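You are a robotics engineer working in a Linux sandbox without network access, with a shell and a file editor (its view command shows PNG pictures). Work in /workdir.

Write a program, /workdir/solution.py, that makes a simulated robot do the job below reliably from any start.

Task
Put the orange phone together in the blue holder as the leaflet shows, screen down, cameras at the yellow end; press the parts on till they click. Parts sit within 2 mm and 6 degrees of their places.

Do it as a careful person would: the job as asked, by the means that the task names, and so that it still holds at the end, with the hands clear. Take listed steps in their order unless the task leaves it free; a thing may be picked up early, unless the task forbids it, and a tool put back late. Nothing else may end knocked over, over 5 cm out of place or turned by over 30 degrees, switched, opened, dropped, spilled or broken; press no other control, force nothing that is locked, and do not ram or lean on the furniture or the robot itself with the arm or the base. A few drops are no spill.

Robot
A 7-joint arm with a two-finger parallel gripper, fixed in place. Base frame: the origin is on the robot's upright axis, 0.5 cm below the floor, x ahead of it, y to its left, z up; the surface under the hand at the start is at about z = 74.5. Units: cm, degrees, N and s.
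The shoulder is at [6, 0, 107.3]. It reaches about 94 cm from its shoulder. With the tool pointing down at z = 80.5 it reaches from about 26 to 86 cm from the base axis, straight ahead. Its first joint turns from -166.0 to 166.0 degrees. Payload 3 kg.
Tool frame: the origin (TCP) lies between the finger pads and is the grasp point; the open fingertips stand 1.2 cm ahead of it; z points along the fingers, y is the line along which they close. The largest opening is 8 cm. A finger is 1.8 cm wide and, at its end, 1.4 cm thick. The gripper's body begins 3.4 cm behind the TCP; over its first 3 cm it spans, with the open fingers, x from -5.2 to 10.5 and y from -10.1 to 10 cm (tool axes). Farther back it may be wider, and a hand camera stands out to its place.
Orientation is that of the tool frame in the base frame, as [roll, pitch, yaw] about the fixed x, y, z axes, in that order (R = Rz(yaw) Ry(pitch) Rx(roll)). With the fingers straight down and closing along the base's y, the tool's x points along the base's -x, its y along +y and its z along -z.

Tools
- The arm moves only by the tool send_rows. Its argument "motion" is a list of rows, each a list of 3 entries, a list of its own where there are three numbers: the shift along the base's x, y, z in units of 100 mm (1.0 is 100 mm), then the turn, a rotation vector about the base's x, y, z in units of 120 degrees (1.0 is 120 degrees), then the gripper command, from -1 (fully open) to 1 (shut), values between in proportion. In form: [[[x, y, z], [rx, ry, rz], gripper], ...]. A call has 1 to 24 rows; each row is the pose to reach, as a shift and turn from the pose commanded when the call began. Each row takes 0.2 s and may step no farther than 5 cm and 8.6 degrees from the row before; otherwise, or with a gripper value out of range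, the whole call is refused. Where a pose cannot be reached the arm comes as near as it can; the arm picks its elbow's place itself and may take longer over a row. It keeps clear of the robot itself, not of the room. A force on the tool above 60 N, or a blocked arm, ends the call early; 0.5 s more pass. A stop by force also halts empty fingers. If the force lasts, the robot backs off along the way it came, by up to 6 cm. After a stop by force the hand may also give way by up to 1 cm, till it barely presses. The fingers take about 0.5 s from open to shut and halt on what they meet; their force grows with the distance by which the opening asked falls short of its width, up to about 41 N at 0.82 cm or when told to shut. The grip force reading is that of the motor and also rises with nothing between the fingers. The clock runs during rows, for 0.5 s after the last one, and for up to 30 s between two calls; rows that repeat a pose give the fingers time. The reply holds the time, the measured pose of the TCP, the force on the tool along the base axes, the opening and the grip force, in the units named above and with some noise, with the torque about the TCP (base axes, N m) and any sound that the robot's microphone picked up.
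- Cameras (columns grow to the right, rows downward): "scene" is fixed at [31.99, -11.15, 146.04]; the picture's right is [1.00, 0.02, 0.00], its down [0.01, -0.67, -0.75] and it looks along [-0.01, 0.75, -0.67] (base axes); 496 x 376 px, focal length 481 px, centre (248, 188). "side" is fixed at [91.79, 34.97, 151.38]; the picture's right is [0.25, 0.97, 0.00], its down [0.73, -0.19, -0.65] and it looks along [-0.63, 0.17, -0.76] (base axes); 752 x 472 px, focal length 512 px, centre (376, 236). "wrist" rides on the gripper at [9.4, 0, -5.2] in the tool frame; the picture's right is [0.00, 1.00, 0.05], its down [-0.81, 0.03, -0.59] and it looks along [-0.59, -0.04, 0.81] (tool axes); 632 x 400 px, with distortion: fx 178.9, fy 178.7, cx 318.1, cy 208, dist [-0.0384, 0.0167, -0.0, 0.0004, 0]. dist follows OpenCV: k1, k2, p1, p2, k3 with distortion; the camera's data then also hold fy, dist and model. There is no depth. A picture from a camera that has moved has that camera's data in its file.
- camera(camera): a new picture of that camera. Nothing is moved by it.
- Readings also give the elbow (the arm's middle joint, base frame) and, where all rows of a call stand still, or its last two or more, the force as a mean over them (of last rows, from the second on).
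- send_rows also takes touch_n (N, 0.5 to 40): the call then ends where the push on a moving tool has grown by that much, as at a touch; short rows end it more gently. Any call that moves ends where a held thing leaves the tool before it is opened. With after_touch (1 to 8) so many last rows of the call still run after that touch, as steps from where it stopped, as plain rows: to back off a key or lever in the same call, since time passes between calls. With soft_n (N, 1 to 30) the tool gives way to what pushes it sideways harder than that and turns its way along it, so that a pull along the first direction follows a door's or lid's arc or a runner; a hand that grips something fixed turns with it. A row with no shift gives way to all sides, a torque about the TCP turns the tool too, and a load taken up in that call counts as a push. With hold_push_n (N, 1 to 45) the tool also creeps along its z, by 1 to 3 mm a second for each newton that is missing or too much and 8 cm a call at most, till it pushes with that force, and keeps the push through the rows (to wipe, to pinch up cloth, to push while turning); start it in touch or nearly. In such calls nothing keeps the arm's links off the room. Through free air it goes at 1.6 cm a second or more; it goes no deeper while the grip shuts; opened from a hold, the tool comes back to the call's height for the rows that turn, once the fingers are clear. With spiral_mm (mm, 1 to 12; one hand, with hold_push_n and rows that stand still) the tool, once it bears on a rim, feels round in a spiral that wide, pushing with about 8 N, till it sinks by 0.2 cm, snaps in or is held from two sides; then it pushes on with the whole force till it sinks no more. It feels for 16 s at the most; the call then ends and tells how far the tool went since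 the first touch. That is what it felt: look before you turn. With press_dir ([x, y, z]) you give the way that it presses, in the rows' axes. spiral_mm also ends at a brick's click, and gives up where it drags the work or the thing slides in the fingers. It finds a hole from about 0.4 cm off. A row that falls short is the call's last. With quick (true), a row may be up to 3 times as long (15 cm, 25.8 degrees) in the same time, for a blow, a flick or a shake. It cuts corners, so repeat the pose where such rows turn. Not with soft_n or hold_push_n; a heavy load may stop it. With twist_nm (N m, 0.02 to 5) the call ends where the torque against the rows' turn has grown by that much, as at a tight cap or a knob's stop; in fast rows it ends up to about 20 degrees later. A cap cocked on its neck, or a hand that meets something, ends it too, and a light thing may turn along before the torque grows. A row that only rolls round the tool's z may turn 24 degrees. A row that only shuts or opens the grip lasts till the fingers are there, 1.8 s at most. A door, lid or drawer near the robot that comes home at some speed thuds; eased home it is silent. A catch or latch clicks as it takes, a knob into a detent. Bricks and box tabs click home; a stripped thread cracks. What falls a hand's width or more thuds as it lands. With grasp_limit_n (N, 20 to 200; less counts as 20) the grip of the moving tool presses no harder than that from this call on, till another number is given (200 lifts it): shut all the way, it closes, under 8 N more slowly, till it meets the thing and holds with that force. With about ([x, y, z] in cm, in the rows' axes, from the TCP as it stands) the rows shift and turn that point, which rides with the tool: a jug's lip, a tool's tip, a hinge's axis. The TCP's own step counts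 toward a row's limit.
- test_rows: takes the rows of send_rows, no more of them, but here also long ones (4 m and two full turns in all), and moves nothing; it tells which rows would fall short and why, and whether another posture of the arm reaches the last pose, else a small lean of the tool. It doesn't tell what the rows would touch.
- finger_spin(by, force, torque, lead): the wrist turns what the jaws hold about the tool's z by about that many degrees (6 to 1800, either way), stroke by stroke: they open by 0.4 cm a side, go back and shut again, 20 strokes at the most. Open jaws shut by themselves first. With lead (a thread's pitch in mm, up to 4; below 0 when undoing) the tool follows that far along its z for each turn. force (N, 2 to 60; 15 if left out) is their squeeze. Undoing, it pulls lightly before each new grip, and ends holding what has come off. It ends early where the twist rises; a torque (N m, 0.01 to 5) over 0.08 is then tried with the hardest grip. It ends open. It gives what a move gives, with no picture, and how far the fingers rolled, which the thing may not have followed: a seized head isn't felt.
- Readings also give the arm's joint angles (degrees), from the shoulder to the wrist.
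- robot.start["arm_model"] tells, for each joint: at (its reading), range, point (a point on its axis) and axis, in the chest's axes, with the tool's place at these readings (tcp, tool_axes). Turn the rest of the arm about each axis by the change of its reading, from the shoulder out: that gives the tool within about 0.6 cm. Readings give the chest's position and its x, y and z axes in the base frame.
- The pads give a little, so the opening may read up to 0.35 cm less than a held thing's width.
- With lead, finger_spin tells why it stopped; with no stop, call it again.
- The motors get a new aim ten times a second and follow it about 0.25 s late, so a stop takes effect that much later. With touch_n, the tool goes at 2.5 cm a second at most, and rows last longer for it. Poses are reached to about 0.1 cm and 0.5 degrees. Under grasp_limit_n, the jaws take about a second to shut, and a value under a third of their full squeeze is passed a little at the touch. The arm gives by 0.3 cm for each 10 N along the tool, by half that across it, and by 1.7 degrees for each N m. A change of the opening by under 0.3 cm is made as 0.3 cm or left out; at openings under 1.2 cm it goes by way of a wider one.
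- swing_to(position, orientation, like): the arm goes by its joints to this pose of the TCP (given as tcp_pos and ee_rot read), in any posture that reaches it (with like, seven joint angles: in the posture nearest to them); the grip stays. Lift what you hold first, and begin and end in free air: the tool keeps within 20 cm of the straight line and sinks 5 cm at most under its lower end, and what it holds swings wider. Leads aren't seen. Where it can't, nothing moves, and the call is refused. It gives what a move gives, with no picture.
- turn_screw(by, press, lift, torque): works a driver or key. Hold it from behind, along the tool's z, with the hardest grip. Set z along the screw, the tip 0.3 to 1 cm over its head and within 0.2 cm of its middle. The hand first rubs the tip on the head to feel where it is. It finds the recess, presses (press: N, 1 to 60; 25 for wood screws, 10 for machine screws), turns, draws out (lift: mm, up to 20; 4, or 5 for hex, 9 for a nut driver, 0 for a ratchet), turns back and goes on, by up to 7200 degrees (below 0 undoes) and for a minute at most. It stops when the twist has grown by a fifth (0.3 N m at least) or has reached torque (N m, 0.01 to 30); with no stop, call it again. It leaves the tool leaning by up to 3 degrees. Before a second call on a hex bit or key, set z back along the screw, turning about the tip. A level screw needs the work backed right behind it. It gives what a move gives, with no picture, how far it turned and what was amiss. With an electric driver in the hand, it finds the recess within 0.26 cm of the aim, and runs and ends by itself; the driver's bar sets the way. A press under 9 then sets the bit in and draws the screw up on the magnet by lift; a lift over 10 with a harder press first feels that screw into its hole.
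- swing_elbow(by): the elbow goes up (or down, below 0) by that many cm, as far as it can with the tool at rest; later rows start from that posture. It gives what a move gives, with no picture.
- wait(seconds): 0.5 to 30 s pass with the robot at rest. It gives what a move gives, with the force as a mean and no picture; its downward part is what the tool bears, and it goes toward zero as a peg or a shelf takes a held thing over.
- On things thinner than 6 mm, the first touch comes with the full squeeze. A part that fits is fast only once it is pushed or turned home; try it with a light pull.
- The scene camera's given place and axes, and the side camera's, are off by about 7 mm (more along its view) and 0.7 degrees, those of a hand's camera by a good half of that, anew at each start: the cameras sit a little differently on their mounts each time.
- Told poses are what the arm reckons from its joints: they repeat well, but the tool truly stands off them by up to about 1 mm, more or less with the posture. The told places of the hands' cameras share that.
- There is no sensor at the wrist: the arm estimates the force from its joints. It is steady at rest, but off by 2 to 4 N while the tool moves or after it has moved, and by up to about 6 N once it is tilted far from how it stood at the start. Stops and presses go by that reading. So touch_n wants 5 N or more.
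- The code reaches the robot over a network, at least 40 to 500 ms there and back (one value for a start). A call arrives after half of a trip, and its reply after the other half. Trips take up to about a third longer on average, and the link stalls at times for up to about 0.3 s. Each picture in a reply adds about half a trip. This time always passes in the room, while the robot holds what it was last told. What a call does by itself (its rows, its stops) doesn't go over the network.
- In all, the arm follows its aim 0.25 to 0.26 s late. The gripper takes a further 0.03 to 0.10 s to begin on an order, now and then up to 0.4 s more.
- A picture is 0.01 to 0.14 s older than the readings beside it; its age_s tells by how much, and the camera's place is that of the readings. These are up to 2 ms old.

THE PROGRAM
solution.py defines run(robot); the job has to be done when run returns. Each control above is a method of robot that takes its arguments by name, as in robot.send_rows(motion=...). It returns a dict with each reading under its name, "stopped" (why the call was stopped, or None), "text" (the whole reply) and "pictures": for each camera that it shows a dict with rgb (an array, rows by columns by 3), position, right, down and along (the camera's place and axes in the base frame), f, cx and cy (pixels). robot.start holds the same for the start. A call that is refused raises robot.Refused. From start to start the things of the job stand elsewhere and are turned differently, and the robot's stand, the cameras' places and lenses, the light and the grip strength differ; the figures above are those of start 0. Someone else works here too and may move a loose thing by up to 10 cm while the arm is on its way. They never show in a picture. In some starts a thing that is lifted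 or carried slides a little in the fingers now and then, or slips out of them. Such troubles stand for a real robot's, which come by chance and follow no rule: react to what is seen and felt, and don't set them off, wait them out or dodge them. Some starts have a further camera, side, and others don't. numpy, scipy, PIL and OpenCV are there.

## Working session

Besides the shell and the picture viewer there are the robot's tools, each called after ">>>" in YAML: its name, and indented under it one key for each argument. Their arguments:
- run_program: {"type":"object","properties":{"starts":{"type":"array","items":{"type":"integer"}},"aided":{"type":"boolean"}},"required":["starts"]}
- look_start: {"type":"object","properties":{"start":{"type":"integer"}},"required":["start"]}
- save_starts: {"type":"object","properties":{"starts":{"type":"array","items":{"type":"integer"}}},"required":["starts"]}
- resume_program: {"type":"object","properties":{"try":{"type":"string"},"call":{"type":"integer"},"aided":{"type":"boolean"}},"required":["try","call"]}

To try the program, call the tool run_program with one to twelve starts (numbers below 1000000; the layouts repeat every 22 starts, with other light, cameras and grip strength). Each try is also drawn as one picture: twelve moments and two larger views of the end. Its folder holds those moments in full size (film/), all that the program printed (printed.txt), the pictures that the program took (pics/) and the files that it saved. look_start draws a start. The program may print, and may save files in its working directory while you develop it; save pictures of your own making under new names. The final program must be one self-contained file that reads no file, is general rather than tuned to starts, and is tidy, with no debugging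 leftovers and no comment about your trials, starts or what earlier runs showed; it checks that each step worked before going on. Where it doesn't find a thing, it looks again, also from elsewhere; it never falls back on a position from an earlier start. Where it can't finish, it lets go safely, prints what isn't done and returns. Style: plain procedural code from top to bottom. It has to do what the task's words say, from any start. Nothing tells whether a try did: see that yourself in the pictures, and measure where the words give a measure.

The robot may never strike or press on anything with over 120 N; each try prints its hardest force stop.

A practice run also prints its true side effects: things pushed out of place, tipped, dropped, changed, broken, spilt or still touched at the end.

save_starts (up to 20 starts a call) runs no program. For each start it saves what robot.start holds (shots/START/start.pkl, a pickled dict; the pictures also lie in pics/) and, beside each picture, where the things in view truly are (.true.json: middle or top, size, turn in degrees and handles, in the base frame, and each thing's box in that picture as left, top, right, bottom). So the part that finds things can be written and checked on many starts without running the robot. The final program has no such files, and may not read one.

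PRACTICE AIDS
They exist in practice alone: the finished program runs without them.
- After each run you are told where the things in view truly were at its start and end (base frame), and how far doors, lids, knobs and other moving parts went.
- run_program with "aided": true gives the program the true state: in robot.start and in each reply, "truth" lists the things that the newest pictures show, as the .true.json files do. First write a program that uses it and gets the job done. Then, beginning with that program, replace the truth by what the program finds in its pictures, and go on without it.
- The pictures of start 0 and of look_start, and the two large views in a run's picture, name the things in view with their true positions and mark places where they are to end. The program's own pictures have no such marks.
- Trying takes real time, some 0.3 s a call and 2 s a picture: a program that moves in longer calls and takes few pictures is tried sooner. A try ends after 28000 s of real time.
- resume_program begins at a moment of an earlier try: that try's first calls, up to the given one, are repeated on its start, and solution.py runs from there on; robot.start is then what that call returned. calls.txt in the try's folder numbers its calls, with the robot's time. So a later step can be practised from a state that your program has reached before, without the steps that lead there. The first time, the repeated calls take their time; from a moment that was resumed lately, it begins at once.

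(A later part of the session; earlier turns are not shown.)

```bash
cd /workdir && cat src/7_work.py
```

```text
# ---------------------------------------------------------------------------
# Looking for a part and for its seat
# ---------------------------------------------------------------------------

Match = namedtuple("Match", "merit confidence pose")


def seat_of(job, name):
    return job.phone @ make_pose(job.scale * np.array(PARTS[name].seat))


def miss_of(job, name, pose):
    """How far a part is from its seat: the shift in the phone's axes, and the turn."""
    miss = relative(seat_of(job, name), pose)
    return miss[:3, 3], wrap(yaw_of(miss), PARTS[name].period)


def phone_drawing(names):
    """The drawing of these parts put together."""
    return tuple(patch._replace(x=patch.x + x, y=patch.y + y, z=patch.z + z)
                 for name in names for x, y, z in [PARTS[name].seat] for patch in DRAWINGS[name])


def measure_phone(job, name):
    """Measure the phone anew around a part's seat, as it has play in the holder; give the views."""
    views = look_closely(job, seat_of(job, name)[:3, 3], yaw_of(job.phone) + 90,
                         max(radius_of(name), 2))
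    share, pose = fit(views, phone_drawing(job.mounted), job.scale, job.phone,
                      (0.1, 0.1, 0.001, 0.001, 0.001, 0.3), (3, 2, 1.5))
    if share > 0.3:
        job.phone = pose
    return views


def ground_under(job, name, pose):
    """The pose of the plane on which a part rests, whichever way up it lies."""
    return pose @ np.linalg.inv(lying(name, way_up(pose), job.scale)[0])


def explanations(job, views, name, ways, centre, tilted):
    """For each way up the best match for a part near a point.

    A part is less likely to lie tilted the steeper it is, and overturned the wider it is.
    If it is overturned, it also has to stand out from what it lies on, and to show all its sides.
    """
    found = []
    for way in ways:
        merit, confidence, ground = locate(views, name, way, job.scale, centre, tilted)
        on_ground, size = lying(name, way, job.scale)
        confidence, doubt = (3 * confidence + merit) / 4, 0.002 * tilt_of(ground)
        if way != UPRIGHT:
            standing_out = clearance(job, name, ground[None, :3, 3]) + size[2]
            doubt += 0 if 0.15 < standing_out < size[2] + 2.5 else 0.3
            contrast = faintest_side(views, drawing_of(name, way)[0], job.scale, ground)
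            doubt += max(0, 0.12 - contrast)
            merit -= 0.1 + 0.02 * np.median(size)
            confidence -= PLAIN_DOUBT
        if tilt_of(ground) < 3:
            ground = level_pose(ground[:3, 3], yaw_of(ground))
        if ground[2, 3] < job.table + 0.27 * (not tilted):
            ground[2, 3] = job.table
        found.append(Match(merit - doubt, confidence - doubt, ground @ on_ground))
    return found


def inspect(job, name, guess, margin):
    """Look closely for a part at a place. Gives the confidence that it is there, and its pose.

    A part that matches lying level counts as tilted only if that matches much better.
    """
    plan, centre = plan_to_seat(job, name, guess), ground_under(job, name, guess)[:3, 3]
    heading = heading_and_lean(plan.pick)[0] if plan else bearing(job, centre)
    views = look_closely(job, centre, heading, radius_of(name) + margin)
    if not views:
        return 0, guess
    for view in views:
        rule_out(view, known_tops(job, name))
    ways = ways_to_lie(name)
    level = max(explanations(job, views, name, ways, centre, False), key=first)
    if level.confidence > SURE + 0.25:
        return level.confidence, level.pose
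    ways = [way for way in ways if way in FLAT_WAYS]
    tilted = max(explanations(job, views, name, ways, centre, True), key=first)
    if way_up(tilted.pose) == way_up(level.pose) and distance(tilted.pose, level.pose) < 0.5:
        level = level._replace(confidence=max(level.confidence, tilted.confidence))
    best = tilted if tilted.merit > level.merit + 0.2 * (level.confidence > SURE) else level
    return best.confidence, best.pose


def confirm(job, name, guess):
    """The pose of a part if it is found near a guess, seen from right in front; else None."""
    for margin in (0, 0, 2):
        confidence, pose = inspect(job, name, guess, margin)
        if confidence > SURE and distance(pose, guess) < 1.2:
            return pose
        if confidence < SURE - 0.15:
            break
        guess = pose
    return None


def credit(sighting):
    """How far to trust a sighting: a small or plain drawing also fits bits of other parts."""
    confidence, name, _ = sighting
    plain = sum(patch.sharp for patch in DRAWINGS[name]) == 1
    return confidence + 0.03 * radius_of(name) - 2 * PLAIN_DOUBT * plain


def survey(job):
    """Look the table over and note on which post each part lies; from nearer if one is missed."""
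    for spacing in job.spacings:
        wanted = [(name, UPRIGHT) for name in PARTS if name not in job.places]
        found = [sighting for spot in table_spots(job, POSTS_ABOVE_TABLE, spacing) if wanted
                 for sighting in sightings(job, spot, spacing, wanted)]
        for confidence, name, guess in sorted(found, key=credit, reverse=True):
            taken = any(covers(job, *place, guess[:3, 3]) for place in job.places.items())
            if name not in job.places and not taken and confidence > 0.38:
                pose = confirm(job, name, guess)
                if pose is not None and way_up(pose) == UPRIGHT:
                    job.places[name] = job.posts[name] = pose


def find(job, name):
    """The pose of a part: where it was last, or else wherever it is found on the table."""
    last = job.places.get(name, job.holder)
    for spacing in job.spacings:
        spots = table_spots(job, POSTS_ABOVE_TABLE / 2, spacing)
        near = np.append(last[:2, 3], spots[0, 2])
        guesses, tried = [(1, last)], []
        for spot in [near, *sorted(spots, key=lambda spot: np.linalg.norm(spot - near)), near]:
            if guesses:
                _, guess = max(guesses, key=lambda guess: guess[0] - distance(guess[1], last) / 100)
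                pose = confirm(job, name, guess)
                if pose is not None:
                    return pose
                tried.append(guess)
            seen = sightings(job, spot, spacing, [(name, way) for way in ways_to_lie(name)],
                             known_tops(job, name) + [pose[:3, 3] for pose in tried])
            guesses += [(confidence, pose) for confidence, _, pose in seen if confidence > 0.42]
            guesses = [guess for guess in guesses if all(distance(guess[1], t) > 1 for t in tried)]
    raise Trouble(NOT_FOUND)


# ---------------------------------------------------------------------------
# Planning how to take a part
# ---------------------------------------------------------------------------
# pick and put are poses of the hand, held is the part's pose in the hand. It takes up a width
# between the fingers, or as little as least if it was gripped askew and turns as they close.

Plan = namedtuple("Plan", "pick put held width least")


def grip_pose(y, z, lean, roll=0):
    """The hand closing along x, with the fingertips about y and their lowest edge at z."""
    pose = hand_pose((0, 0, 0), 90, (lean, roll, 0))
    rise = FINGER_HALF_WIDTH * abs(np.sin(np.radians(lean)))
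    pose[:3, 3] = (0, y + np.clip(lean / 30, -0.5, 0.5), z + rise) - TIP * pose[:3, 2]
    return pose


def fingertip_pose(job, point, yaw):
    """The hand with its fingertips on a point; if it has to lean, then with their lower edge."""
    for lean in (0, *range(4, 31, 2)):
        pose = hand_pose((0, 0, 0), yaw + 90, lean * direction(yaw))
        pose[:3, 3] = point - pose[:3, :3] @ (FINGER_HALF_WIDTH * (lean > 0), 0, TIP)
        if can_reach(job, raised(pose, -1)):
            return pose
    raise Trouble("the holder is out of reach")


def fixtures(job):
    """The holder, the phone in it and the posts on their plates: a pose and a drawing for each."""
    posts = [(pose, [Patch(0, 0, 0.65 * edge.width, 0.75 * edge.length, 0, -0.05, GREY),
                     Patch(0, 0, edge.width + 3, edge.length + 3, 0, -1.1, GREY)])
             for name, pose in job.posts.items() for edge in DRAWINGS[name][:1]]
    return [(job.holder, DRAWINGS["holder"] + HOLDER_STOPS),
            (job.phone, phone_drawing(job.mounted)), *posts]


def other_parts(job, name):
    """The loose parts but for this one: a pose and a drawing for each."""
    return [(pose, DRAWINGS[other]) for other, pose in job.places.items()
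            if other not in (name, *job.mounted)]


def height_above(job, things, points, margin=0):
    """How high points are above these things, or else above the table."""
    heights = points[..., 2] - job.table
    for pose, patches in things:
        x, y, z = np.moveaxis(apply(np.linalg.inv(pose), points) / job.scale, -1, 0)
        for patch in patches:
            over = ((np.abs(x - patch.x) < patch.width / 2 + margin)
                    & (np.abs(y - patch.y) < patch.length / 2 + margin))
            heights = np.where(over, np.minimum(heights, job.scale * (z - patch.z)), heights)
    return heights


def clearance(job, name, points, margin=0):
    """How far a set of points stays above all that is known to be on the table, but one part."""
    return height_above(job, fixtures(job) + other_parts(job, name), points, margin).min(-1)


def underside(pose, width):
    """Points under the hand and its fingertips, as they close on something this wide."""
    tips = [(x, side * (width / 2 + y), TIP) for side in (-1, 1)
            for x in (-0.85, -0.3, 0.3, 0.85) for y in (0.1, 0.7, 1.3, 1.9)]
    return apply(pose, np.concatenate([tips, HAND_BODY]))


def plan_to_seat(job, name, pose):
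    """A grip that takes a part straight to its seat, as upright as can be; None if none does."""
    if way_up(pose) != UPRIGHT:
        return None
    part, seat = PARTS[name], seat_of(job, name)
    width = job.scale * DRAWINGS[name][0].width
    grips = [grip_pose(*job.scale * np.array(part.grip), lean) for lean in range(0, 31, 2)]
    for grip in [grip for grip in grips if can_reach(job, seat @ grip)][:3]:
        picks = [pose @ level_pose((0, 0, 0), turn) @ grip
                 for turn in range(0, 360, max(part.period, 15))]
        for pick in sorted(picks, key=lambda pick: abs(wrist_turn(job, pick))):
            if can_reach(job, pick) and clearance(job, name, underside(pick, width)) > -0.1:
                return Plan(pick, seat @ grip, np.linalg.inv(grip), width, width)
    return None


def clutter(views, points):
    """How full of edges and of different colours the views are at a grid of points."""
    tones = [shades(sample(view.image, project(view, points))) for view in views]
    return sum(np.linalg.norm(edge_field(image), axis=0).mean() + np.linalg.norm(image.std((0, 1)))
               for image in tones)


def free_spot(job, radius):
    """The emptiest place on the table in front of the holder."""
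    middle = apply(job.holder, (0, -13 - radius, -job.scale * PAD_ABOVE_TABLE))
    views = look_at(job, middle, yaw_of(job.holder) + 90, 14, 26)
    shifts = [job.holder[:3, :3] @ (x, y, 0) for x, y in product(range(-9, 10, 3), (0, -3, -6))]
    area = middle + square_grid(radius + 2, 0.2)
    costs = [clutter(views, area + by) + np.linalg.norm(by) / 1000 for by in shifts]
    return middle + shifts[np.argmin(costs)]


def grip_places(job, name, way, hemmed_in):
    """Where the fingers can close on a part that lies this way up.

    Each is a turn, a distance from its middle, a height, and its width before and in the grip.
    """
    part, (_, size) = PARTS[name], lying(name, way, job.scale)
    y, z = job.scale * np.array(part.grip)
    if abs(y) > 2:
        return [(turn, along, z if way == UPRIGHT else 0.06, size[0], size[0])
                for turn in (0, 180) for along in (-y, y)]
    circular, askew = period_of(name, way) == 1, hemmed_in and max(size) < 4
    places = []
    for turn in range(0, 360, 15 if circular or askew else 90):
        width, length, _ = np.abs(level_pose((0, 0, 0), 0 if circular else turn)[:3, :3]) @ size
        off_centre = 0.4 if askew else np.clip(length / 2 - 1.2, 0, 0.3 * length)
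        if width < FULL_OPENING - 1:
            places += [(turn, along, min(z, 0.06), width, min(size[:2]) if askew else width)
                       for along in {-off_centre, 0, off_centre}]
    return places


def best_leaning(job, name, pose, spot, turn, along, low, width, least):
    """The plan for one place of the fingers in which the hand leans best, and how far it is off."""
    way, ground = way_up(pose), ground_under(job, name, pose)
    side, (_, size) = level_pose((0, 0, 0), turn), lying(name, way, job.scale)
    yaws = [bearing(job, spot) - turn] if way != UPRIGHT else [
        yaw_of(job.holder) + yaw for yaw in (0, 45, -45, 90, -90, 135, 180)]
    for cost, lean, roll in sorted(
            (abs(lean - ROLLING_LEAN * (way != UPRIGHT)) + abs(roll) * (1 + width), lean, roll)
            for lean in range(-33, 34, 3) for roll in range(-21, 22, 3)):
        slope = width / 2 * abs(np.sin(np.radians(roll)))
        height = min(low + slope, max(low, size[2] / 4) - slope)
        pick = ground @ side @ grip_pose(along, height, lean, roll)
        for yaw in yaws if can_reach(job, pick) else []:
            place, settled = level_pose(spot, yaw), side @ grip_pose(along, height, lean)
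            put = place @ settled
            if can_reach(job, put) and (way != UPRIGHT or plan_to_seat(job, name, place)):
                put = raised(put, max(0, -clearance(job, name, underside(put, width))))
                return Plan(pick, put, relative(ground @ settled, pose), width, least), cost
    return None, np.inf


def plan_to_table(job, name, pose):
    """A grip that brings a part to a free spot, to be taken anew or to be rolled over there.

    If the fingers have met something beside it, they now go where the pictures show room.
    """
    blocked, place = job.blocked, pose[:3, 3]
    views = look_closely(job, place, bearing(job, place), radius_of(name)) if blocked else []
    spot, plans = free_spot(job, job.scale * radius_of(name)), []
    for turn, along, *rest in grip_places(job, name, way_up(pose), blocked):
        plan, cost = best_leaning(job, name, pose, spot, turn, along, *rest)
        if plan:
            cost += 6 * abs(np.sign(along) + (way_up(pose) != UPRIGHT))
            cost += 10 * (plan.width - plan.least)
            cost += 100 * pose[:3, 2] @ direction(heading_and_lean(plan.pick)[0])     # top rolls up
            cost += 300 * max(0, -0.1 - clearance(job, name, underside(plan.pick, plan.width)))
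            cost += 100 * sum(abs(pick[:3, 1] @ plan.pick[:3, 1]) > 0.95
                              and distance(pick, plan.pick) < 1.2 for pick in blocked)
            tips = np.vstack([square_grid(0.9, 0.1) + (0, side * (plan.width / 2 + 1.1), TIP)
                              for side in (-1, 1)])
< truncated lines 306-330 >
... np.inf)
    total.flat[start] = 0
    cross = cv2.getStructuringElement(cv2.MORPH_CROSS, (3, 3))
    for _ in range(2 * len(risk)):
        total = np.minimum.reduce([total, cv2.erode(total, cross) + risk,
                                   cv2.erode(total, None) + 1.41 * risk])
    return total


def way_back(total, cell):
    """The cells that lead from one cell to the start of a map of summed risk."""
    neighbours = np.add.outer(len(total) * np.arange(-1, 2), np.arange(-1, 2)).ravel()
    cells = [cell]
    while total.flat[cells[-1]] > 0:
        cells.append(min((cells[-1] + neighbours) % total.size, key=total.item))
    return cells


def safest_route(job, name, plan):
    """Hand poses that carry a part low, and round the other things rather than over them.

    The hand goes out to a free spot, turns there, and goes on to where it puts the part.
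    """
    cell, held = 0.5, apply(plan.held, footprint(job, name))
    grid = square_grid(35, cell) + (*(plan.pick + plan.put)[:2, 3] / 2, job.table + 0.55)
    danger = (2.5 / radius_of(name) * (height_above(job, fixtures(job), grid, 0.7) < 0)
              + 8 * (height_above(job, other_parts(job, name), grid, 0.7) < 0))
    danger += cv2.GaussianBlur(danger, (0, 0), 2)
    points, risks = grid.reshape(-1, 3), []
    for pose in [plan.pick] + path(job, plan.pick, plan.put, np.inf):
        shadow = np.zeros((61, 61), np.uint8)
        columns, rows, _ = 30 + np.int32(np.round(pose[:3, :3] @ held.T / cell))
        shadow[rows, columns] = 1
        poses = swung_to(job, pose, points)
        barred = np.maximum(1.5 - leaflet_gap(job, poses), overreach(job, poses)).clip(0)
        risks.append(1 + cv2.dilate(danger, shadow) + 300 * barred.reshape(danger.shape))
    ends = plan.pick, plan.put
    totals = [summed_risk(risk, np.linalg.norm(points - end[:3, 3], axis=1).argmin())
              for risk, end in zip((risks[0], risks[-1]), ends)]
    turning_spot = (sum(totals) + sum(risks)).argmin()
    out, back = ([end, *swung_to(job, end, points[way_back(total, turning_spot)[::3][::-1]])]
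                 for total, end in zip(totals, ends))
    poses = out + path(job, out[-1], back[-1], 3) + back[-2::-1]
    levels = []
    for pose in poses:
        lowest = np.concatenate([underside(pose, plan.width), apply(pose, held)])
        levels.append(pose[2, 3] + max(0.8 - clearance(job, name, lowest, 0.7),
                                       job.table + 2.9 - lowest[:, 2].min()))
    levels = ndimage.grey_dilation(levels, structure=(-6, -4, -2, 0, 0, 0, 0, 0, -2, -4, -6))
    return [raised(pose, level - pose[2, 3]) for pose, level in zip(poses, levels)]


# ---------------------------------------------------------------------------
# Handling a part
# ---------------------------------------------------------------------------

def take(job, plan):
    """Grip a part. Gives the plan, corrected by where the fingers have really got it."""
    travel(job, plan.pick, plan.width + 1.0)
    move(job, raised(plan.pick, 1.0), step=0.5, touch_n=10)
    for gap in (1.0, 0.35):
        job.opening, short = plan.width + gap, 0
        if feel_down(job, plan.pick) and feel_down(job, plan.pick):
            short = max(job.pose[2, 3] - plan.pick[2, 3], 0)
            shift(job, (0, 0, 0.15), (0, 0, 0.3))
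        if short < 0.2:
            break
        move(job, raised(plan.pick, short + 0.8))
    else:
        job.blocked.append(plan.pick)
        raise Trouble("the fingers met something beside it")
    settle(job, raised(plan.pick, short), (0.1, 0.1, 0.04))
    job.holding, job.blocked = plan, []
    set_opening(job, max(plan.least - 1.2, 0))
    error = make_pose(relative(plan.pick, job.pose)[:3, 3] * (1, 0, 1))
    return plan._replace(put=plan.put @ error, held=relative(error, plan.held))


def wiggle(job, radius):
    """Bear down lightly and circle, so that what is under the fingers finds its way in."""
    down = np.array([0, 0, -0.25])
    shift(job, *(down + radius * direction(angle) for angle in range(0, 541, 30)), down, down / 2)


def put_in(job, name, plan):
    """Lower a part into its seat, as far as the fingers can go."""
    lift = job.scale * PARTS[name].lift
    move(job, raised(plan.put, 0.7), step=1.0, rest=1)
    settle(job, raised(plan.put, 0.7), (0.03, 0.03, 0.1))
    if not feel_down(job, raised(plan.put, lift or 0.27)):
        settle(job, raised(plan.put, lift or 0.27))
        if not lift:
            feel_down(job, make_pose(0.2 * downward(job)) @ plan.put)
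    for radius in (0.15, 0.25, 0.4):
        if job.pose[2, 3] > plan.put[2, 3] + max(lift + 0.15, 0.22) and not job.clicks:
            wiggle(job, radius)


def put_down(job, plan):
    """Lower a part onto the table."""
    move(job, raised(plan.put, 1.0), step=0.5, touch_n=10)
    feel_down(job, raised(plan.put, -0.6))


def roll_over(job, name, plan):
    """Lay the hand back until the part in it will tip onto its next face, and lower it."""
    heading, _ = heading_and_lean(plan.put)
    corners = apply(plan.held, footprint(job, name))
    upside_down = way_up(plan.put @ plan.held) == UPSIDE_DOWN
    poses = []
    for angle in range(4, 113 if upside_down else 53, 6):
        pose = make_pose(turn=angle * direction(heading + 90)) @ plan.put
        pose[:3, 3] = plan.put[:3, 3]
        hand, part = (clearance(job, name, points, 0.7)
                      for points in (underside(pose, plan.width), apply(pose, corners)))
        if angle < 90 or part < hand + 1:
            poses.append(raised(pose, -min(hand, part)))
    follow(job, [raised(pose, 2) for pose in poses])
    feel_down(job, poses[-1])


def let_go(job):
    """Ease the grip, open the fingers bit by bit until they pinch nothing, and draw the hand up."""
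    job.holding, width = None, job.reading["opening"]
    for slack in (-0.3, 0.1):
        set_opening(job, max(width + slack, 0))
    for _ in range(3):
        set_opening(job, 1.15 * width + 0.38)
        width = job.reading["opening"]
        if job.reading["grasp_force"] < 6:
            break
    if tilt_of(job.pose) > 45:
        job.opening = FULL_OPENING
        move(job, job.pose @ make_pose((1, 0, -7)), step=0.7)
    draw_up(job, 1)


def carry(job, name, pose, aside=False):
    """Bring a part to its seat (True), or else to a place from where it can go there (False)."""
    direct = None if aside or job.blocked else plan_to_seat(job, name, pose)
    plan = direct or plan_to_table(job, name, pose)
    job.clicks = 0
    try:
        plan = take(job, plan)
        route = safest_route(job, name, plan)
        if not (move(job, route[0], step=0.5, touch_n=CAUGHT) and follow(job, route + route[-1:])):
            raise Trouble("the hand was stopped on its way")
        if direct:
            put_in(job, name, plan)
        elif way_up(pose) != UPRIGHT and plan.put[2, 0] < -0.33:
            roll_over(job, name, plan)
        else:
            put_down(job, plan)
    except Trouble:
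        if job.holding:
            feel_down(job, raised(job.pose, -10))
        raise
    finally:
        pose = job.pose @ plan.held
        job.places[name] = raised(pose, -max(0, clearance(job, name, pose[None, :3, 3]) - 0.2))
        let_go(job)
    return direct is not None


def set_aside(job, name):
    """Take a part out of its seat and lay it on the table."""
    for _ in range(4):
        job.places[name] = pose = find(job, name)
        if not covers(job, "holder", job.holder, pose[:3, 3]):
            return
        try:
            carry(job, name, pose, aside=True)
        except Trouble as trouble:
            print(f"{name}: {trouble}")
    raise Trouble(f"the {name} could not be taken out again")


def touch(job, place, press):
    """Set the fingertips on a part that lies at a place. Gives how much higher than that it is."""
    *spot, opening = job.scale * np.array(press)
    pose = fingertip_pose(job, apply(place, spot), yaw_of(job.phone))
    travel(job, pose, opening)
    move(job, raised(pose, 0.8), step=0.5, touch_n=10)
    for _ in range(2):
        if job.pose[2, 3] > pose[2, 3] + 0.15:
            feel_down(job, raised(pose, -0.5))
    return job.pose[2, 3] - pose[2, 3]


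def push(job, force):
    """Press down harder and harder, to just past a click or to this force, and ease off.

    Gives how far the fingertips sank.
    """
    clicks, height, total = job.clicks, job.pose[2, 3], np.zeros(3)
    for _ in range(14):
        felt, clicked = np.array(job.reading["contact_force"]), job.clicks > clicks
        step = np.clip((force - felt[2]) / 30, 0.2, 0.5) * downward(job) + 0.008 * felt * (1, 1, 0)
        shift(job, step / 2, step)
        total += step
        if clicked or job.reading["contact_force"][2] > force or job.reading["stopped"]:
            break
    sunk = height - job.pose[2, 3]
    if not job.reading["stopped"]:
        shift(job, *np.outer((-0.3, -0.6, -1, -1), total))
    return sunk


def sideways_misses(job, name, pose):
    """How far to a side of its place a part lies, at each spot at which it is pressed."""
    spots = job.scale * np.array(PARTS[name].presses)[:, :3]
    return np.abs(apply(relative(seat_of(job, name), pose), spots) - spots)[:, 0]


def nudge(job, name, pose):
    """Slide and turn a part that lies just off its seat into it, under the fingertips.

    On a part with a catch they barely bear, so that it doesn't click on the way.
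    """
    part, seat, ((x, y, z), turn) = PARTS[name], seat_of(job, name), miss_of(job, name, pose)
    index, depth = (-1, 0.05) if part.catch else (sideways_misses(job, name, pose).argmax(), 0.2)
    *spot, opening = job.scale * np.array(part.presses[index])
    end = fingertip_pose(job, apply(seat, spot), yaw_of(job.phone))
    turn -= np.clip(turn, -1.2 / radius_of(name), 1.2 / radius_of(name))
    start = seat @ level_pose((x, y, max(z - 0.2, 0)), turn) @ relative(seat, end)
    travel(job, start, opening)
    move(job, raised(start, 0.5), step=0.5, touch_n=10)
    settle(job, raised(start, 0.5))
    follow(job, [make_pose(depth * downward(job)) @ pose
                 for pose in [start] * 2 + path(job, start, end, 0.05) + [end]])
    if job.pose[2, 3] > end[2, 3] + 0.18 and not job.clicks:
        wiggle(job, 0.2)
    draw_up(job)


def lies_within(job, name, pose, shift_limit, turn_limit):
    miss, turn = miss_of(job, name, pose)
    return way_up(pose) == UPRIGHT and np.hypot(*miss[:2]) < shift_limit and abs(turn) < turn_limit


def straighten(job, name):
    """See that a part lies true before it is pressed: its catch would also hold it askew."""
    for _ in range(2):
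        views = [] if job.clicks or not PARTS[name].catch else measure_phone(job, name)
        if not views:
            return
        seat = seat_of(job, name)[:3, 3]
        _, confidence, pose = locate(views, name, UPRIGHT, job.scale, seat, False)
        if confidence < SURE or lies_within(job, name, pose, *TRUE_ENOUGH):
            return
        if not lies_within(job, name, pose, *NEAR_ENOUGH_TO_NUDGE):
            raise Trouble("it lies beside its seat")
        nudge(job, name, pose)


def is_seen_in_seat(job, name):
    pose = find(job, name)
    return lies_within(job, name, pose, 0.25, 3) and max(sideways_misses(job, name, pose)) < 0.125


def press_home(job, name):
    """Press a part that lies in its seat, and make sure that it is home."""
    part = PARTS[name]
    for press in part.presses:
        height = touch(job, seat_of(job, name), press)
        seated = -0.25 < height < 0.3
        if seated:
            height -= push(job, FIRM_PUSH if part.catch else LIGHT_PUSH)
        draw_up(job)
        if not seated or (height > 0.12 and not part.catch):
            raise Trouble("it does not lie in its seat")
    if part.catch and not job.clicks:
        raise Trouble("it did not click")
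    if not part.catch and not is_seen_in_seat(job, name):
        raise Trouble("it lies beside its seat")


def open_catches(job):
    return sum(PARTS[name].catch for name in job.mounted) - job.catches


def close_catches(job):
    """Where a catch has popped open, press the parts again, the latest first, until all hold.

    Gives the part that clicks each time and yet doesn't hold, if there is one.
    """
    for name in [name for name in job.mounted[::-1] if PARTS[name].catch]:
        clicks = []
        while open_catches(job) > 0 and all(clicks):
            if len(clicks) == 3:
                return name
            touch(job, seat_of(job, name), PARTS[name].presses[-1])
            push(job, FIRM_PUSH)
            draw_up(job)
            clicks.append(job.clicks)
            job.clicks = 0
    return None


def mount(job, name):
    """Get a part into its seat and press it home."""
    nudged = False
    for _ in range(20):
        try:
            if job.mounted:
                measure_phone(job, name)
            job.places[name] = pose = find(job, name)
            nudged = (lies_within(job, name, pose, *NEAR_ENOUGH_TO_NUDGE)
                      and (job.clicks or not nudged))
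            if nudged:
                nudge(job, name, pose)
            elif not carry(job, name, pose):
                continue
            straighten(job, name)
            press_home(job, name)
            job.mounted.append(name)
            job.clicks = 0
            return
        except Trouble as trouble:
            print(f"{name}: {trouble}")
            if str(trouble) == NOT_FOUND:
                break
    raise Trouble(f"the {name} could not be put in")


def mount_battery(job):
    """Put the battery in over the loose strip. If the strip holds it up, it comes out again."""
    for attempt in range(4):
        if attempt:
            job.mounted.remove("battery")
            set_aside(job, "battery")
        if attempt or not is_seen_in_seat(job, "flex strip"):
            job.mounted.remove("flex strip")
            mount(job, "flex strip")
        mount(job, "battery")
        if close_catches(job) != "battery":
            return
    raise Trouble("the battery does not stay in")


def assemble(job):
    """Put the parts in, in the order of the leaflet."""
    for name in PARTS:
        if name == "battery":
            mount_battery(job)
        else:
            mount(job, name)
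            close_catches(job)
        if name == "screen frame":
            job.phone = calibrate(job, name, job.phone)
    if open_catches(job) > 0:
        raise Trouble("a catch has popped open and did not take again")


def run(robot):
    job = begin(robot)
    try:
        find_holder(job)
        find_leaflet(job)
        feel_holder(job)
        job.phone = job.holder = calibrate(job, "holder", job.holder)
        survey(job)
        assemble(job)
    except (Trouble, robot.Refused) as trouble:
        missing = [name for name in PARTS if name not in job.mounted]
        print(f"Not done: {trouble}. Parts not in the phone: {', '.join(missing) or 'none'}.")
    move(job, raised(job.pose, 10), step=0.5, touch_n=CAUGHT)
```

```bash
cd /workdir && cat src/2_parts.py src/5_motion.py src/6_setup.py; sed -n 300,335p src/7_work.py
```

```text
# ---------------------------------------------------------------------------
# How they go together
# ---------------------------------------------------------------------------
# The parts in the order of the leaflet, at nominal size.
#   seat     its place in the phone
#   period   the turn after which it is the same again
#   grip     y and z of the fingertips on it; they always close across the phone
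#   lift     how far above the seat it is let go, where neighbours are under the fingers
#   presses  x, y and z of the spots at which it is pressed home, and the opening for that
#   catch    whether it clicks; the others just lie in their seats

Part = namedtuple("Part", "seat period grip lift presses catch", defaults=(True,))

PARTS = {
    "screen frame": Part((0, 0, 0), 360, (-0.6, 0), 0, [(0, -0.6, 0.4, 0)], False),
    "charge board": Part((0, -5.35, 0.4), 360, (0, 0), 0.14, [(0, 0, 0.34, 1.5)]),
    "main board": Part((0, 4.25, 0.4), 360, (-1.0, 0), 0, [(0, 0, 0.38, 0)]),
    "flex strip": Part((0, -1.1, 0.4), 180, (3.5, 0.42), 0,
                       [(0, -3.6, 0.7, 0), (0, 3.6, 0.7, 0)], False),
    "earpiece": Part((1.68, 5.47, 0.64), 180, (0, 0.12), 0, [(0, 0, 0.46, 0)]),
    "memory module": Part((1.415, 3.75, 0.64), 180, (0.1, 0.1), 0, [(0, 0.1, 0.4, 0)]),
    "heat spreader": Part((-1.11, 3.75, 0.64), 180, (0.1, 0.03), 0.4, [(0, 0.1, 0.33, 0)]),
    "large camera": Part((-1.72, 5.47, 0.64), 90, (0.1, 0.13), 0, [(-0.1, 0, 0.6, 0)]),
    "small camera": Part((-0.15, 5.47, 0.64), 90, (0.1, 0.16), 0.47, [(0.4, 0, 0.6, 0)]),
    "loudspeaker": Part((1.56, -5.63, 0.64), 180, (-0.4, 0.2), 0.17, [(0.3, -0.15, 0.52, 0)]),
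    "vibration motor": Part((-1.525, -5.62, 0.64), 1, (-0.4, 0.16), 0.21, [(-0.35, -0.2, 0.45, 0)]),
    "battery": Part((0, -1.1, 0.5), 360, (0, 0.08), 0,        # the strip's plugs come first
                    [(0, -3.65, 0.63, 0), (0, 3.65, 0.63, 0), (0, 0, 0.56, 0)]),
    "charging coil": Part((0, -1.1, 0.75), 180, (0, 0.04), 0, [(0, 0, 0.44, 0)]),
    "back shell": Part((0, 0, 0.3), 360, (-0.6, 0.2), 0, [(0, 0, 1.15, 0)]),
    "fingerprint reader": Part((0, 2.53, 1.33), 1, (0, 0.12), 0, [(0, 0, 0.42, 0)]),
    "lens cover": Part((-0.97, 5.52, 1.33), 180, (0, 0.12), 0, [(0, 0, 0.44, 0)]),
}

# The ways in which a part can lie, each as the turn that takes it there.
UPRIGHT, UPSIDE_DOWN = FLAT_WAYS = (0, 0, 0), (180, 0, 0)
WAYS_UP = (*FLAT_WAYS, (90, 0, 0), (0, 90, 0), (-90, 0, 0), (0, -90, 0))

# ---------------------------------------------------------------------------
# The robot and the workplace
# ---------------------------------------------------------------------------

TIP = 1.2                   # the fingertips stand this far ahead of the tool's origin
FINGER_HALF_WIDTH = 0.9
FULL_OPENING = 8.0
FINGER_STEPS = ((-0.1, 1.5, 1.3), (0, 2.5, -0.4), (0, 5, -1.4))    # from y, to y, as far as z
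LONGEST_FOCUS = 210         # in pixels

HAND_CORNERS = np.array([(x, side * y, z) for side in (-1, 1) for x, y, z in (
    (0.9, 5.4, TIP), (-0.9, 5.4, TIP), (2.2, 10.1, -3.4), (-2.2, 10.1, -3.4),
    (-5.2, 3, -3.4), (11.5, 2.5, -3.4), (13.5, 2.5, -6))])
HAND_BODY = np.array([*product(range(-2, 3), range(-10, 11), [-3.2]),
                      *product((-5.4, -4.2, -3), range(-2, 3), [-4.1]),
                      *product(range(3, 13), range(-2, 3), [-4.9]),
                      *product([-6], range(-4, 5), range(-28, -11))])
HAND_LENGTH, WRIST_OFFSET = 21.0, 8.8
ARM_SPAN = (30, 71.0)       # from shoulder to wrist, short of fully bent and fully stretched
WRIST_RANGE = (-112, 202)
ROLLING_LEAN = 27           # as far as the hand can lean toward its camera over the table
LEAFLET_HALF_WIDTH = 27
SURE = 0.6                  # the confidence from which a close look counts as having found a part
PLAIN_DOUBT = 0.15          # taken off it for the plain faces, which other things resemble
TRUE_ENOUGH, NEAR_ENOUGH_TO_NUDGE = (0.16, 3.5), (0.6, 15)      # shift and turn from the seat
FIRM_PUSH, LIGHT_PUSH = 48, 28
CAUGHT = 25                 # the pull at which a rising hand counts as caught
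TABLE_HEIGHT = 74.3         # roughly; the true height is felt
PAD_ABOVE_TABLE = 2.24      # the holder's pad
POSTS_ABOVE_TABLE = 1.55    # the posts on which the parts are laid out

NOT_FOUND = "it was not found"


class Trouble(Exception):
    """A step did not work."""


# ---------------------------------------------------------------------------
# Moving the hand
# ---------------------------------------------------------------------------

def tool_pose(reading):
    pose = make_pose(reading["tcp_pos"])
    pose[:3, :3] = Rotation.from_euler("xyz", reading["ee_rot"], degrees=True).as_matrix()
    return pose


def hand_pose(position, heading, lean=(0, 0, 0)):
    """The fingers point down and the camera looks toward heading; then the hand leans."""
    return make_pose(position, lean) @ level_pose((0, 0, 0), heading) @ np.diag([-1, 1, -1, 1])


def heading_and_lean(pose):
    lean = unit(np.cross((0, 0, -1), pose[:3, 2])) * tilt_of(pose)
    return yaw_of(make_pose(turn=-lean) @ pose) + 180, lean


def bearing(job, position):
    offset = position - job.shoulder
    return np.degrees(np.arctan2(offset[..., 1], offset[..., 0]))


def wrist_turn(job, pose):
    """The hand's heading, counted from the way that the arm points."""
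    middle = np.mean(WRIST_RANGE)
    return wrap(heading_and_lean(pose)[0] - bearing(job, pose[:3, 3]) - middle) + middle


def outward_lean(job, position, angle):
    return direction(bearing(job, position) - 90) * angle


def leaflet_gap(job, pose):
    """How far the hand stays from the leaflet; for one pose or an array of them."""
    if job.leaflet is None:
        return np.inf
    local = relative(job.leaflet, pose)
    x, _, z = np.moveaxis(local[..., :3, :3] @ HAND_CORNERS.T + local[..., :3, 3:], -2, 0)
    return np.maximum(z, np.abs(x) - LEAFLET_HALF_WIDTH).min(-1)


def stretch(job, pose):
    """The distance from the shoulder to the wrist; for one pose or an array of them."""
    axis = pose[..., :3, 2]
    flange = pose[..., :3, 3] - HAND_LENGTH * axis - job.shoulder
    across = np.linalg.norm(np.cross(flange, axis), axis=-1)
    return np.hypot((flange * axis).sum(-1), across - WRIST_OFFSET)


def overreach(job, pose):
    """By how much a pose is too far for the arm or too near; for one pose or an array of them.

    The wrist bends back only so far, so a hand that leans outward can't come as near.
    """
    outward = (unit((pose[..., :3, 3] - job.shoulder)[..., :2]) * pose[..., :2, 2]).sum(-1)
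    span, least = stretch(job, pose), np.maximum(ARM_SPAN[0], 9 + np.degrees(np.arcsin(outward)))
    return np.maximum(span - ARM_SPAN[1], least - span)


def can_reach(job, pose):
    return (overreach(job, pose) < 0 and leaflet_gap(job, pose) > 1.0
            and WRIST_RANGE[0] < wrist_turn(job, pose) < WRIST_RANGE[1])


def path(job, start, end, step):
    """Poses from start to end, a row apart; the wrist turns the way that it has room for."""
    (heading, lean), (last_heading, last_lean) = heading_and_lean(start), heading_and_lean(end)
    shift, tip = end[:3, 3] - start[:3, 3], last_lean - lean
    turn = (wrist_turn(job, end) - wrist_turn(job, start)
            + wrap(bearing(job, end[:3, 3]) - bearing(job, start[:3, 3])))
    count = int(max(np.linalg.norm(shift) / step, (abs(turn) + np.linalg.norm(tip)) / 7.5)) + 1
    return [hand_pose(start[:3, 3] + share * shift, heading + share * turn, lean + share * tip)
            for share in np.arange(1, count + 1) / count]


def listen(job, reply):
    """Count the catches that click shut, and those that pop open again."""
    clicks = reply["text"].count("snap") + reply["text"].count("click")
    job.clicks += clicks
    job.catches += clicks - reply["text"].count("pop")
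    return reply


def send(job, steps, **options):
    """Run rows, each given as (shift, turn) from the present aim."""
    grip = 1 - 2 * min(job.opening / FULL_OPENING, 1)
    rows = [[list(np.divide(shift, 10)), list(np.divide(turn, 120)), grip] for shift, turn in steps]
    job.reading = job.robot.send_rows(motion=rows, **options)
    job.pose = tool_pose(job.reading)
    listen(job, job.reading)
    held = job.holding
    if held and not held.least - 0.35 < job.reading["opening"] < held.width + 0.2:
        job.holding = None
        raise Trouble("it is not in the fingers")


def follow(job, poses, **options):
    """Go through these poses, a row for each. False if something stopped the hand."""
    for start in range(0, len(poses), 20):
        send(job, [(pose[:3, 3] - job.pose[:3, 3], turn_between(job.pose, pose))
                   for pose in path(job, job.pose, poses[start], 4) + poses[start + 1:start + 20]],
             **options)
        if job.reading["stopped"] or "out of reach" in job.reading["text"]:
            return False
    return True


def move(job, target, step=3.0, rest=0, **options):
    """Go straight to a pose. False if something stopped the hand."""
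    return follow(job, path(job, job.pose, target, step) + [target] * rest, **options)


def settle(job, target, tolerance=(0.03, 0.03, 0.06)):
    """Take out the error that the friction in the joints leaves after a move."""
    for _ in range(4):
        if (np.all(np.abs(target[:3, 3] - job.pose[:3, 3]) < tolerance)
                or not move(job, target, rest=1)):
            return


def shift(job, *shifts):
    """Shift the aim by each of these in turn, all counted from where it is now."""
    send(job, [(step, np.zeros(3)) for step in shifts])


def set_opening(job, opening):
    job.opening = opening
    shift(job, np.zeros(3), np.zeros(3))


def above_parts(job, pose):
    """The pose, raised if need be until the hand clears everything on the table."""
    return raised(pose, max(0, job.clear_height - apply(pose, HAND_CORNERS)[:, 2].min()))


def draw_up(job, height=0):
    """Raise the hand until it clears all that is on the table. Caught fingers are shut first."""
    target = above_parts(job, raised(job.pose, height))
    for attempt in range(4):
        if distance(job.pose, target) < 0.3 or move(job, target, step=0.5, touch_n=CAUGHT):
            return
        if attempt:
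            set_opening(job, 0)
    raise Trouble("the fingers are caught")


def travel(job, target, opening):
    """Go to above a pose at a height that clears the parts, and round the leaflet if need be."""
    draw_up(job)
    start, end, job.opening = job.pose, above_parts(job, target), opening
    needed = min(leaflet_gap(job, start), leaflet_gap(job, end), 2.0) - 0.2
    stops = [start, end]
    for detour in (4, 8, 14, 20):
        if all(leaflet_gap(job, pose) > needed and stretch(job, pose) < ARM_SPAN[1] + 0.3
               for a, b in zip(stops, stops[1:]) for pose in path(job, a, b, 2.0)):
            break
        stops = [start, *(make_pose(-detour * direction(bearing(job, pose[:3, 3]))) @ pose
                          for pose in (start, end)), end]
    for stop in stops[1:]:
        if not np.allclose(stop[:3], job.pose[:3], rtol=0, atol=(0.02, 0.02, 0.02, 0.3)):
            if not move(job, stop, rest=1):
                raise Trouble("the hand was stopped on its way")


def downward(job):
    """The way to aim for a straight push down, as the loaded arm gives way outward."""
    return -0.3 * direction(bearing(job, job.pose[:3, 3])) - (0, 0, 1)


def feel_down(job, target):
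    """Go down to a pose, or until the hand touches something. True at a touch."""
    return not move(job, target, step=0.15, touch_n=7)


def hide_hand(view, pose, opening):
    """Mark the fingertips, the links that carry them and the hand's body as in the way."""
    for side, (inner, outer, front) in product((-1, 1), FINGER_STEPS):
        hide_box(view, pose, (-1, side * (opening / 2 + inner), -4),
                 (1, side * (opening / 2 + outer), front))
    hide_box(view, pose, (-3, -12, -9), (3, 12, -3.2))


def take_view(job):
    """A picture of the wrist camera; shrunk if its lens is long, so that pixels count alike."""
    picture = listen(job, job.robot.camera(camera="wrist"))["pictures"]["wrist"]
    view = make_view(picture, job.correction, min(1, LONGEST_FOCUS / picture["f"]))
    view.image *= job.white_balance
    hide_hand(view, job.pose, job.reading["opening"])
    return view


def viewpoint(job, point, heading, back, height, aside):
    """The hand pose that has the camera behind, above and beside a point; None if out of reach."""
    offset = aside * direction(heading + 90) - back * direction(heading) + (0, 0, height)
    for angle in range(0, 41, 4):
        pose = hand_pose((0, 0, 0), heading, outward_lean(job, point, angle))
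        swing = outward_lean(job, point, max(angle / 2, angle - job.view_to_spare))
        pose[:3, 3] = apply(make_pose(point, swing), offset) - pose[:3, :3] @ job.camera
        pose = above_parts(job, pose)
        if can_reach(job, pose):
            return pose
    return None


def look_at(job, point, heading, back, height, asides=(0,)):
    """Take views of a point, from as near to the wanted heading as the arm can."""
    for further, turn in product((0, 4, 8), sorted(range(-165, 181, 15), key=abs)):
        poses = [viewpoint(job, point, heading + turn, back + further, height + further, aside)
                 for aside in asides]
        if all(pose is not None for pose in poses):
            views = []
            for pose in poses:
                travel(job, pose, FULL_OPENING)
                views.append(take_view(job))
            return views
    return []


def look_closely(job, point, heading, radius):
    """Two views from the left and the right that show everything within radius of a point."""
    aside = 2.8 + 0.15 * radius
    return look_at(job, point, heading, 2.5 + 0.85 * radius, 8 + 0.5 * radius, (-aside, aside))


# ---------------------------------------------------------------------------
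# Getting to know the workplace
# ---------------------------------------------------------------------------

def begin(robot):
    """The record of all that is known about the job."""
    start = robot.start
    pose, picture = tool_pose(start), start["pictures"]["wrist"]
    camera = relative(pose, camera_pose(picture))
    half_view = np.degrees(np.arctan(picture["cy"] / picture["f"]))
    return SimpleNamespace(
        robot=robot, reading=start, pose=pose, opening=FULL_OPENING, holding=None,
        shoulder=np.add(start["chest position"], start["arm_model"]["point"][0]),
        camera=camera[:3, 3], view_to_spare=max(half_view - tilt_of(camera) + 4, 0),
        spacings=min(picture["f"] / 15, 12) * np.array([1, 0.7]),
        correction=np.eye(4), white_balance=np.ones(3, np.float32), scale=1.0,
        table=TABLE_HEIGHT, clear_height=TABLE_HEIGHT + 8, leaflet=None, holder=None, phone=None,
        places={}, posts={}, mounted=[], blocked=[], clicks=0, catches=0)


def find_holder(job):
    """Find the holder in the fixed cameras' pictures, then face it and find it again."""
    middle = job.shoulder + (40, 35, TABLE_HEIGHT + PAD_ABOVE_TABLE - job.shoulder[2])
    _, guess = max((search(make_view(picture, np.eye(4)), "holder", 1, level_pose(middle), 50)
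                    for picture in job.robot.start["pictures"].values()), key=first)
    for turn in (0, -25, 25, -50, 50):
        heading = np.clip(bearing(job, guess[:3, 3]) + turn, -30, 85)
        lookout = hand_pose(job.shoulder + 50 * direction(heading) - (0, 0, 5), heading)
        job.reading = job.robot.swing_to(
            position=list(lookout[:3, 3]), like=[heading, 0, 0, 130, 0, 50, 0],
            orientation=list(Rotation.from_matrix(lookout[:3, :3]).as_euler("xyz", degrees=True)))
        job.pose = tool_pose(job.reading)
        ahead = np.append((job.shoulder + 65 * direction(heading))[:2], middle[2])
        score, job.holder = search(take_view(job), "holder", 1, level_pose(ahead), 30)
        if score > 0.45:
            return
    raise Trouble("the holder was not found")


def find_leaflet(job):
    """Find the plane of the leaflet, which stands behind the holder, and the colour of white."""
    heading = yaw_of(job.holder) + 90
    views = look_at(job, job.holder[:3, 3], heading, 10, 22, (-7, 0, 7))
    if not views:
        raise Trouble("the holder is out of reach")
    pixels = np.concatenate([view.image[view.clear > 0] for view in views])
    paleness = pixels.min(1)
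    job.white_balance = 170 / np.median(pixels[paleness >= np.percentile(paleness, 92)], 0)
    _, job.holder = search(views[1], "holder", 1, job.holder, 6)
    points = np.concatenate([stereo_points(*pair) for pair in zip(views, views[1:])])
    points = apply(np.linalg.inv(job.holder), points)
    points = points[(points[:, 1] > 8) & (points[:, 2] > 1)]
    most, leaflet = 12, make_pose((0, 10, 0), (60, 0, 0))
    for yaw, slope in product(range(-45, 46), range(52, 76)):
        plane = level_pose((0, 0, 0), yaw) @ make_pose(turn=(slope, 0, 0))
        local = points @ plane[:3, :3]
        near = np.abs(local[:, 2, None] - local[:, 2]) < 0.4
        if near.sum(1).max(initial=0) > most:
            local = local[near[near.sum(1).argmax()]]
            most, leaflet = len(local), plane @ make_pose((local.min(0) + local.max(0)) / 2)
    foot = -(leaflet[2, 3] + PAD_ABOVE_TABLE) / leaflet[2, 1]
    job.leaflet = job.holder @ leaflet @ make_pose((0, foot, 0.8))


def feel_holder(job):
    """Measure the height of the holder's pad with the fingertips."""
    pose = fingertip_pose(job, apply(job.holder, (0, -2, 0)), yaw_of(job.holder))
    travel(job, pose, 0)
    for _ in range(4):
        feel_down(job, raised(pose, -3))
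        height = job.pose[2, 3] - pose[2, 3]
        sunk = push(job, 8)
        if sunk < 0.2:
            job.holder = raised(job.holder, height - sunk)
            job.clear_height = job.holder[2, 3] + 2.7
            return
    raise Trouble("the holder was not felt")


def calibrate(job, name, guess):
    """Measure the camera's error and the kit's scale on a thing of known height; give its pose."""
    heading, views = yaw_of(guess) + 90, []
    for extra in (0, 2):
        for turn, back, height, aside in ((0, 8, 9, -3), (0, 8, 16, 4), (-85, 4, 11, 0),
                                          (-85, 10, 10, 0), (85, 4, 11, 0), (85, 10, 10, 0)):
            views += look_at(job, apply(guess, (0, -1, 0)), heading + turn,
                             back + extra, height + extra, (aside,))
        share, scale, pose, correction = fit_camera(views, name, job.scale, guess)
        if share > 0.5:
            job.scale, job.correction = scale, correction
            job.table = job.holder[2, 3] - scale * PAD_ABOVE_TABLE
            job.camera = relative(job.pose, views[-1].pose)[:3, 3]
            return pose
    raise Trouble(f"the camera could not be checked on the {name}")


def table_spots(job, height, spacing):
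    """Points at this height all over the table, row by row."""
    z = job.scale * (height - PAD_ABOVE_TABLE)
    return apply(job.holder, [(x * (-1) ** row, y, z)
                              for row, y in enumerate(np.arange(spacing / 2 - 23, 12, spacing))
                              for x in np.arange(-36, 40, spacing)])


def covers(job, name, pose, point):
    """Whether a point is within the outline of a thing."""
    edge = DRAWINGS[name][0]
    x, y, _ = np.abs(apply(np.linalg.inv(pose), point))
    return x < job.scale * edge.width / 2 + 0.7 and y < job.scale * edge.length / 2 + 0.7


def known_tops(job, name):
    """The middles of the posts and of the other loose parts."""
    return ([pose[:3, 3] for pose in job.posts.values()]
            + [apply(pose, face_of(drawing)) for pose, drawing in other_parts(job, name)])


def sightings(job, spot, spacing, wanted, known=()):
    """Look round a spot and give the best match (confidence, name, pose) for each part and way up.

    The nearer together the spots are, the nearer the camera goes.
    """
    found = []
    for view in look_at(job, spot, yaw_of(job.holder) + 90, 0.75 * spacing, 1.33 * spacing):
        size = job.scale * np.array([3.6, 7.6, 0])
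        hide_box(view, job.holder, -size - (0, 0, 1.5), size + (0, 0, 0.5))
        hide_box(view, job.leaflet, (-LEAFLET_HALF_WIDTH, 1, -1), (LEAFLET_HALF_WIDTH, 10, -1))
        rule_out(view, known)
        for name, way in wanted:
            score, pose = search(view, name, job.scale, level_pose(spot), 0.85 * spacing, way)
            share, pose = fit([view], drawing_of(name, way), job.scale, pose,
                              (0.3, 0.3, 0.1, 1, 1, 6))
            found.append(((2 * score + share) / 3 - PLAIN_DOUBT * (way != UPRIGHT), name,
                          pose @ lying(name, way, job.scale)[0]))
    return found
            cost += 100 * pose[:3, 2] @ direction(heading_and_lean(plan.pick)[0])     # top rolls up
            cost += 300 * max(0, -0.1 - clearance(job, name, underside(plan.pick, plan.width)))
            cost += 100 * sum(abs(pick[:3, 1] @ plan.pick[:3, 1]) > 0.95
                              and distance(pick, plan.pick) < 1.2 for pick in blocked)
            tips = np.vstack([square_grid(0.9, 0.1) + (0, side * (plan.width / 2 + 1.1), TIP)
                              for side in (-1, 1)])
            plans.append((cost + 300 * clutter(views, apply(plan.pick, tips)), plan))
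    if not plans:
        raise Trouble("it is out of reach")
    return min(plans, key=first)[1]


def footprint(job, name):
    """Points all over the underside and the top of the box round a part."""
    *sides, height = job.scale * size_of(name)
    steps = [np.linspace(-side / 2, side / 2, int(3 * side) + 2) for side in sides]
    return np.array(list(product(*steps, (0, height))))


def swung_to(job, pose, points):
    """The hand's poses over these points, if it goes there without turning its wrist."""
    turns = bearing(job, points) - bearing(job, pose[:3, 3])
    poses = np.tile(pose, (len(points), 1, 1))
    poses[:, :3, :3] = Rotation.from_euler("z", turns[:, None], True).as_matrix() @ pose[:3, :3]
    poses[:, :2, 3] = points[:, :2]
    return poses


def summed_risk(risk, start):
    """For each cell of a map the least risk that adds up on a way there from the start cell."""
    total = np.full(risk.shape, np.inf)
    total.flat[start] = 0
    cross = cv2.getStructuringElement(cv2.MORPH_CROSS, (3, 3))
    for _ in range(2 * len(risk)):
        total = np.minimum.reduce([total, cv2.erode(total, cross) + risk,
                                   cv2.erode(total, None) + 1.41 * risk])
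```

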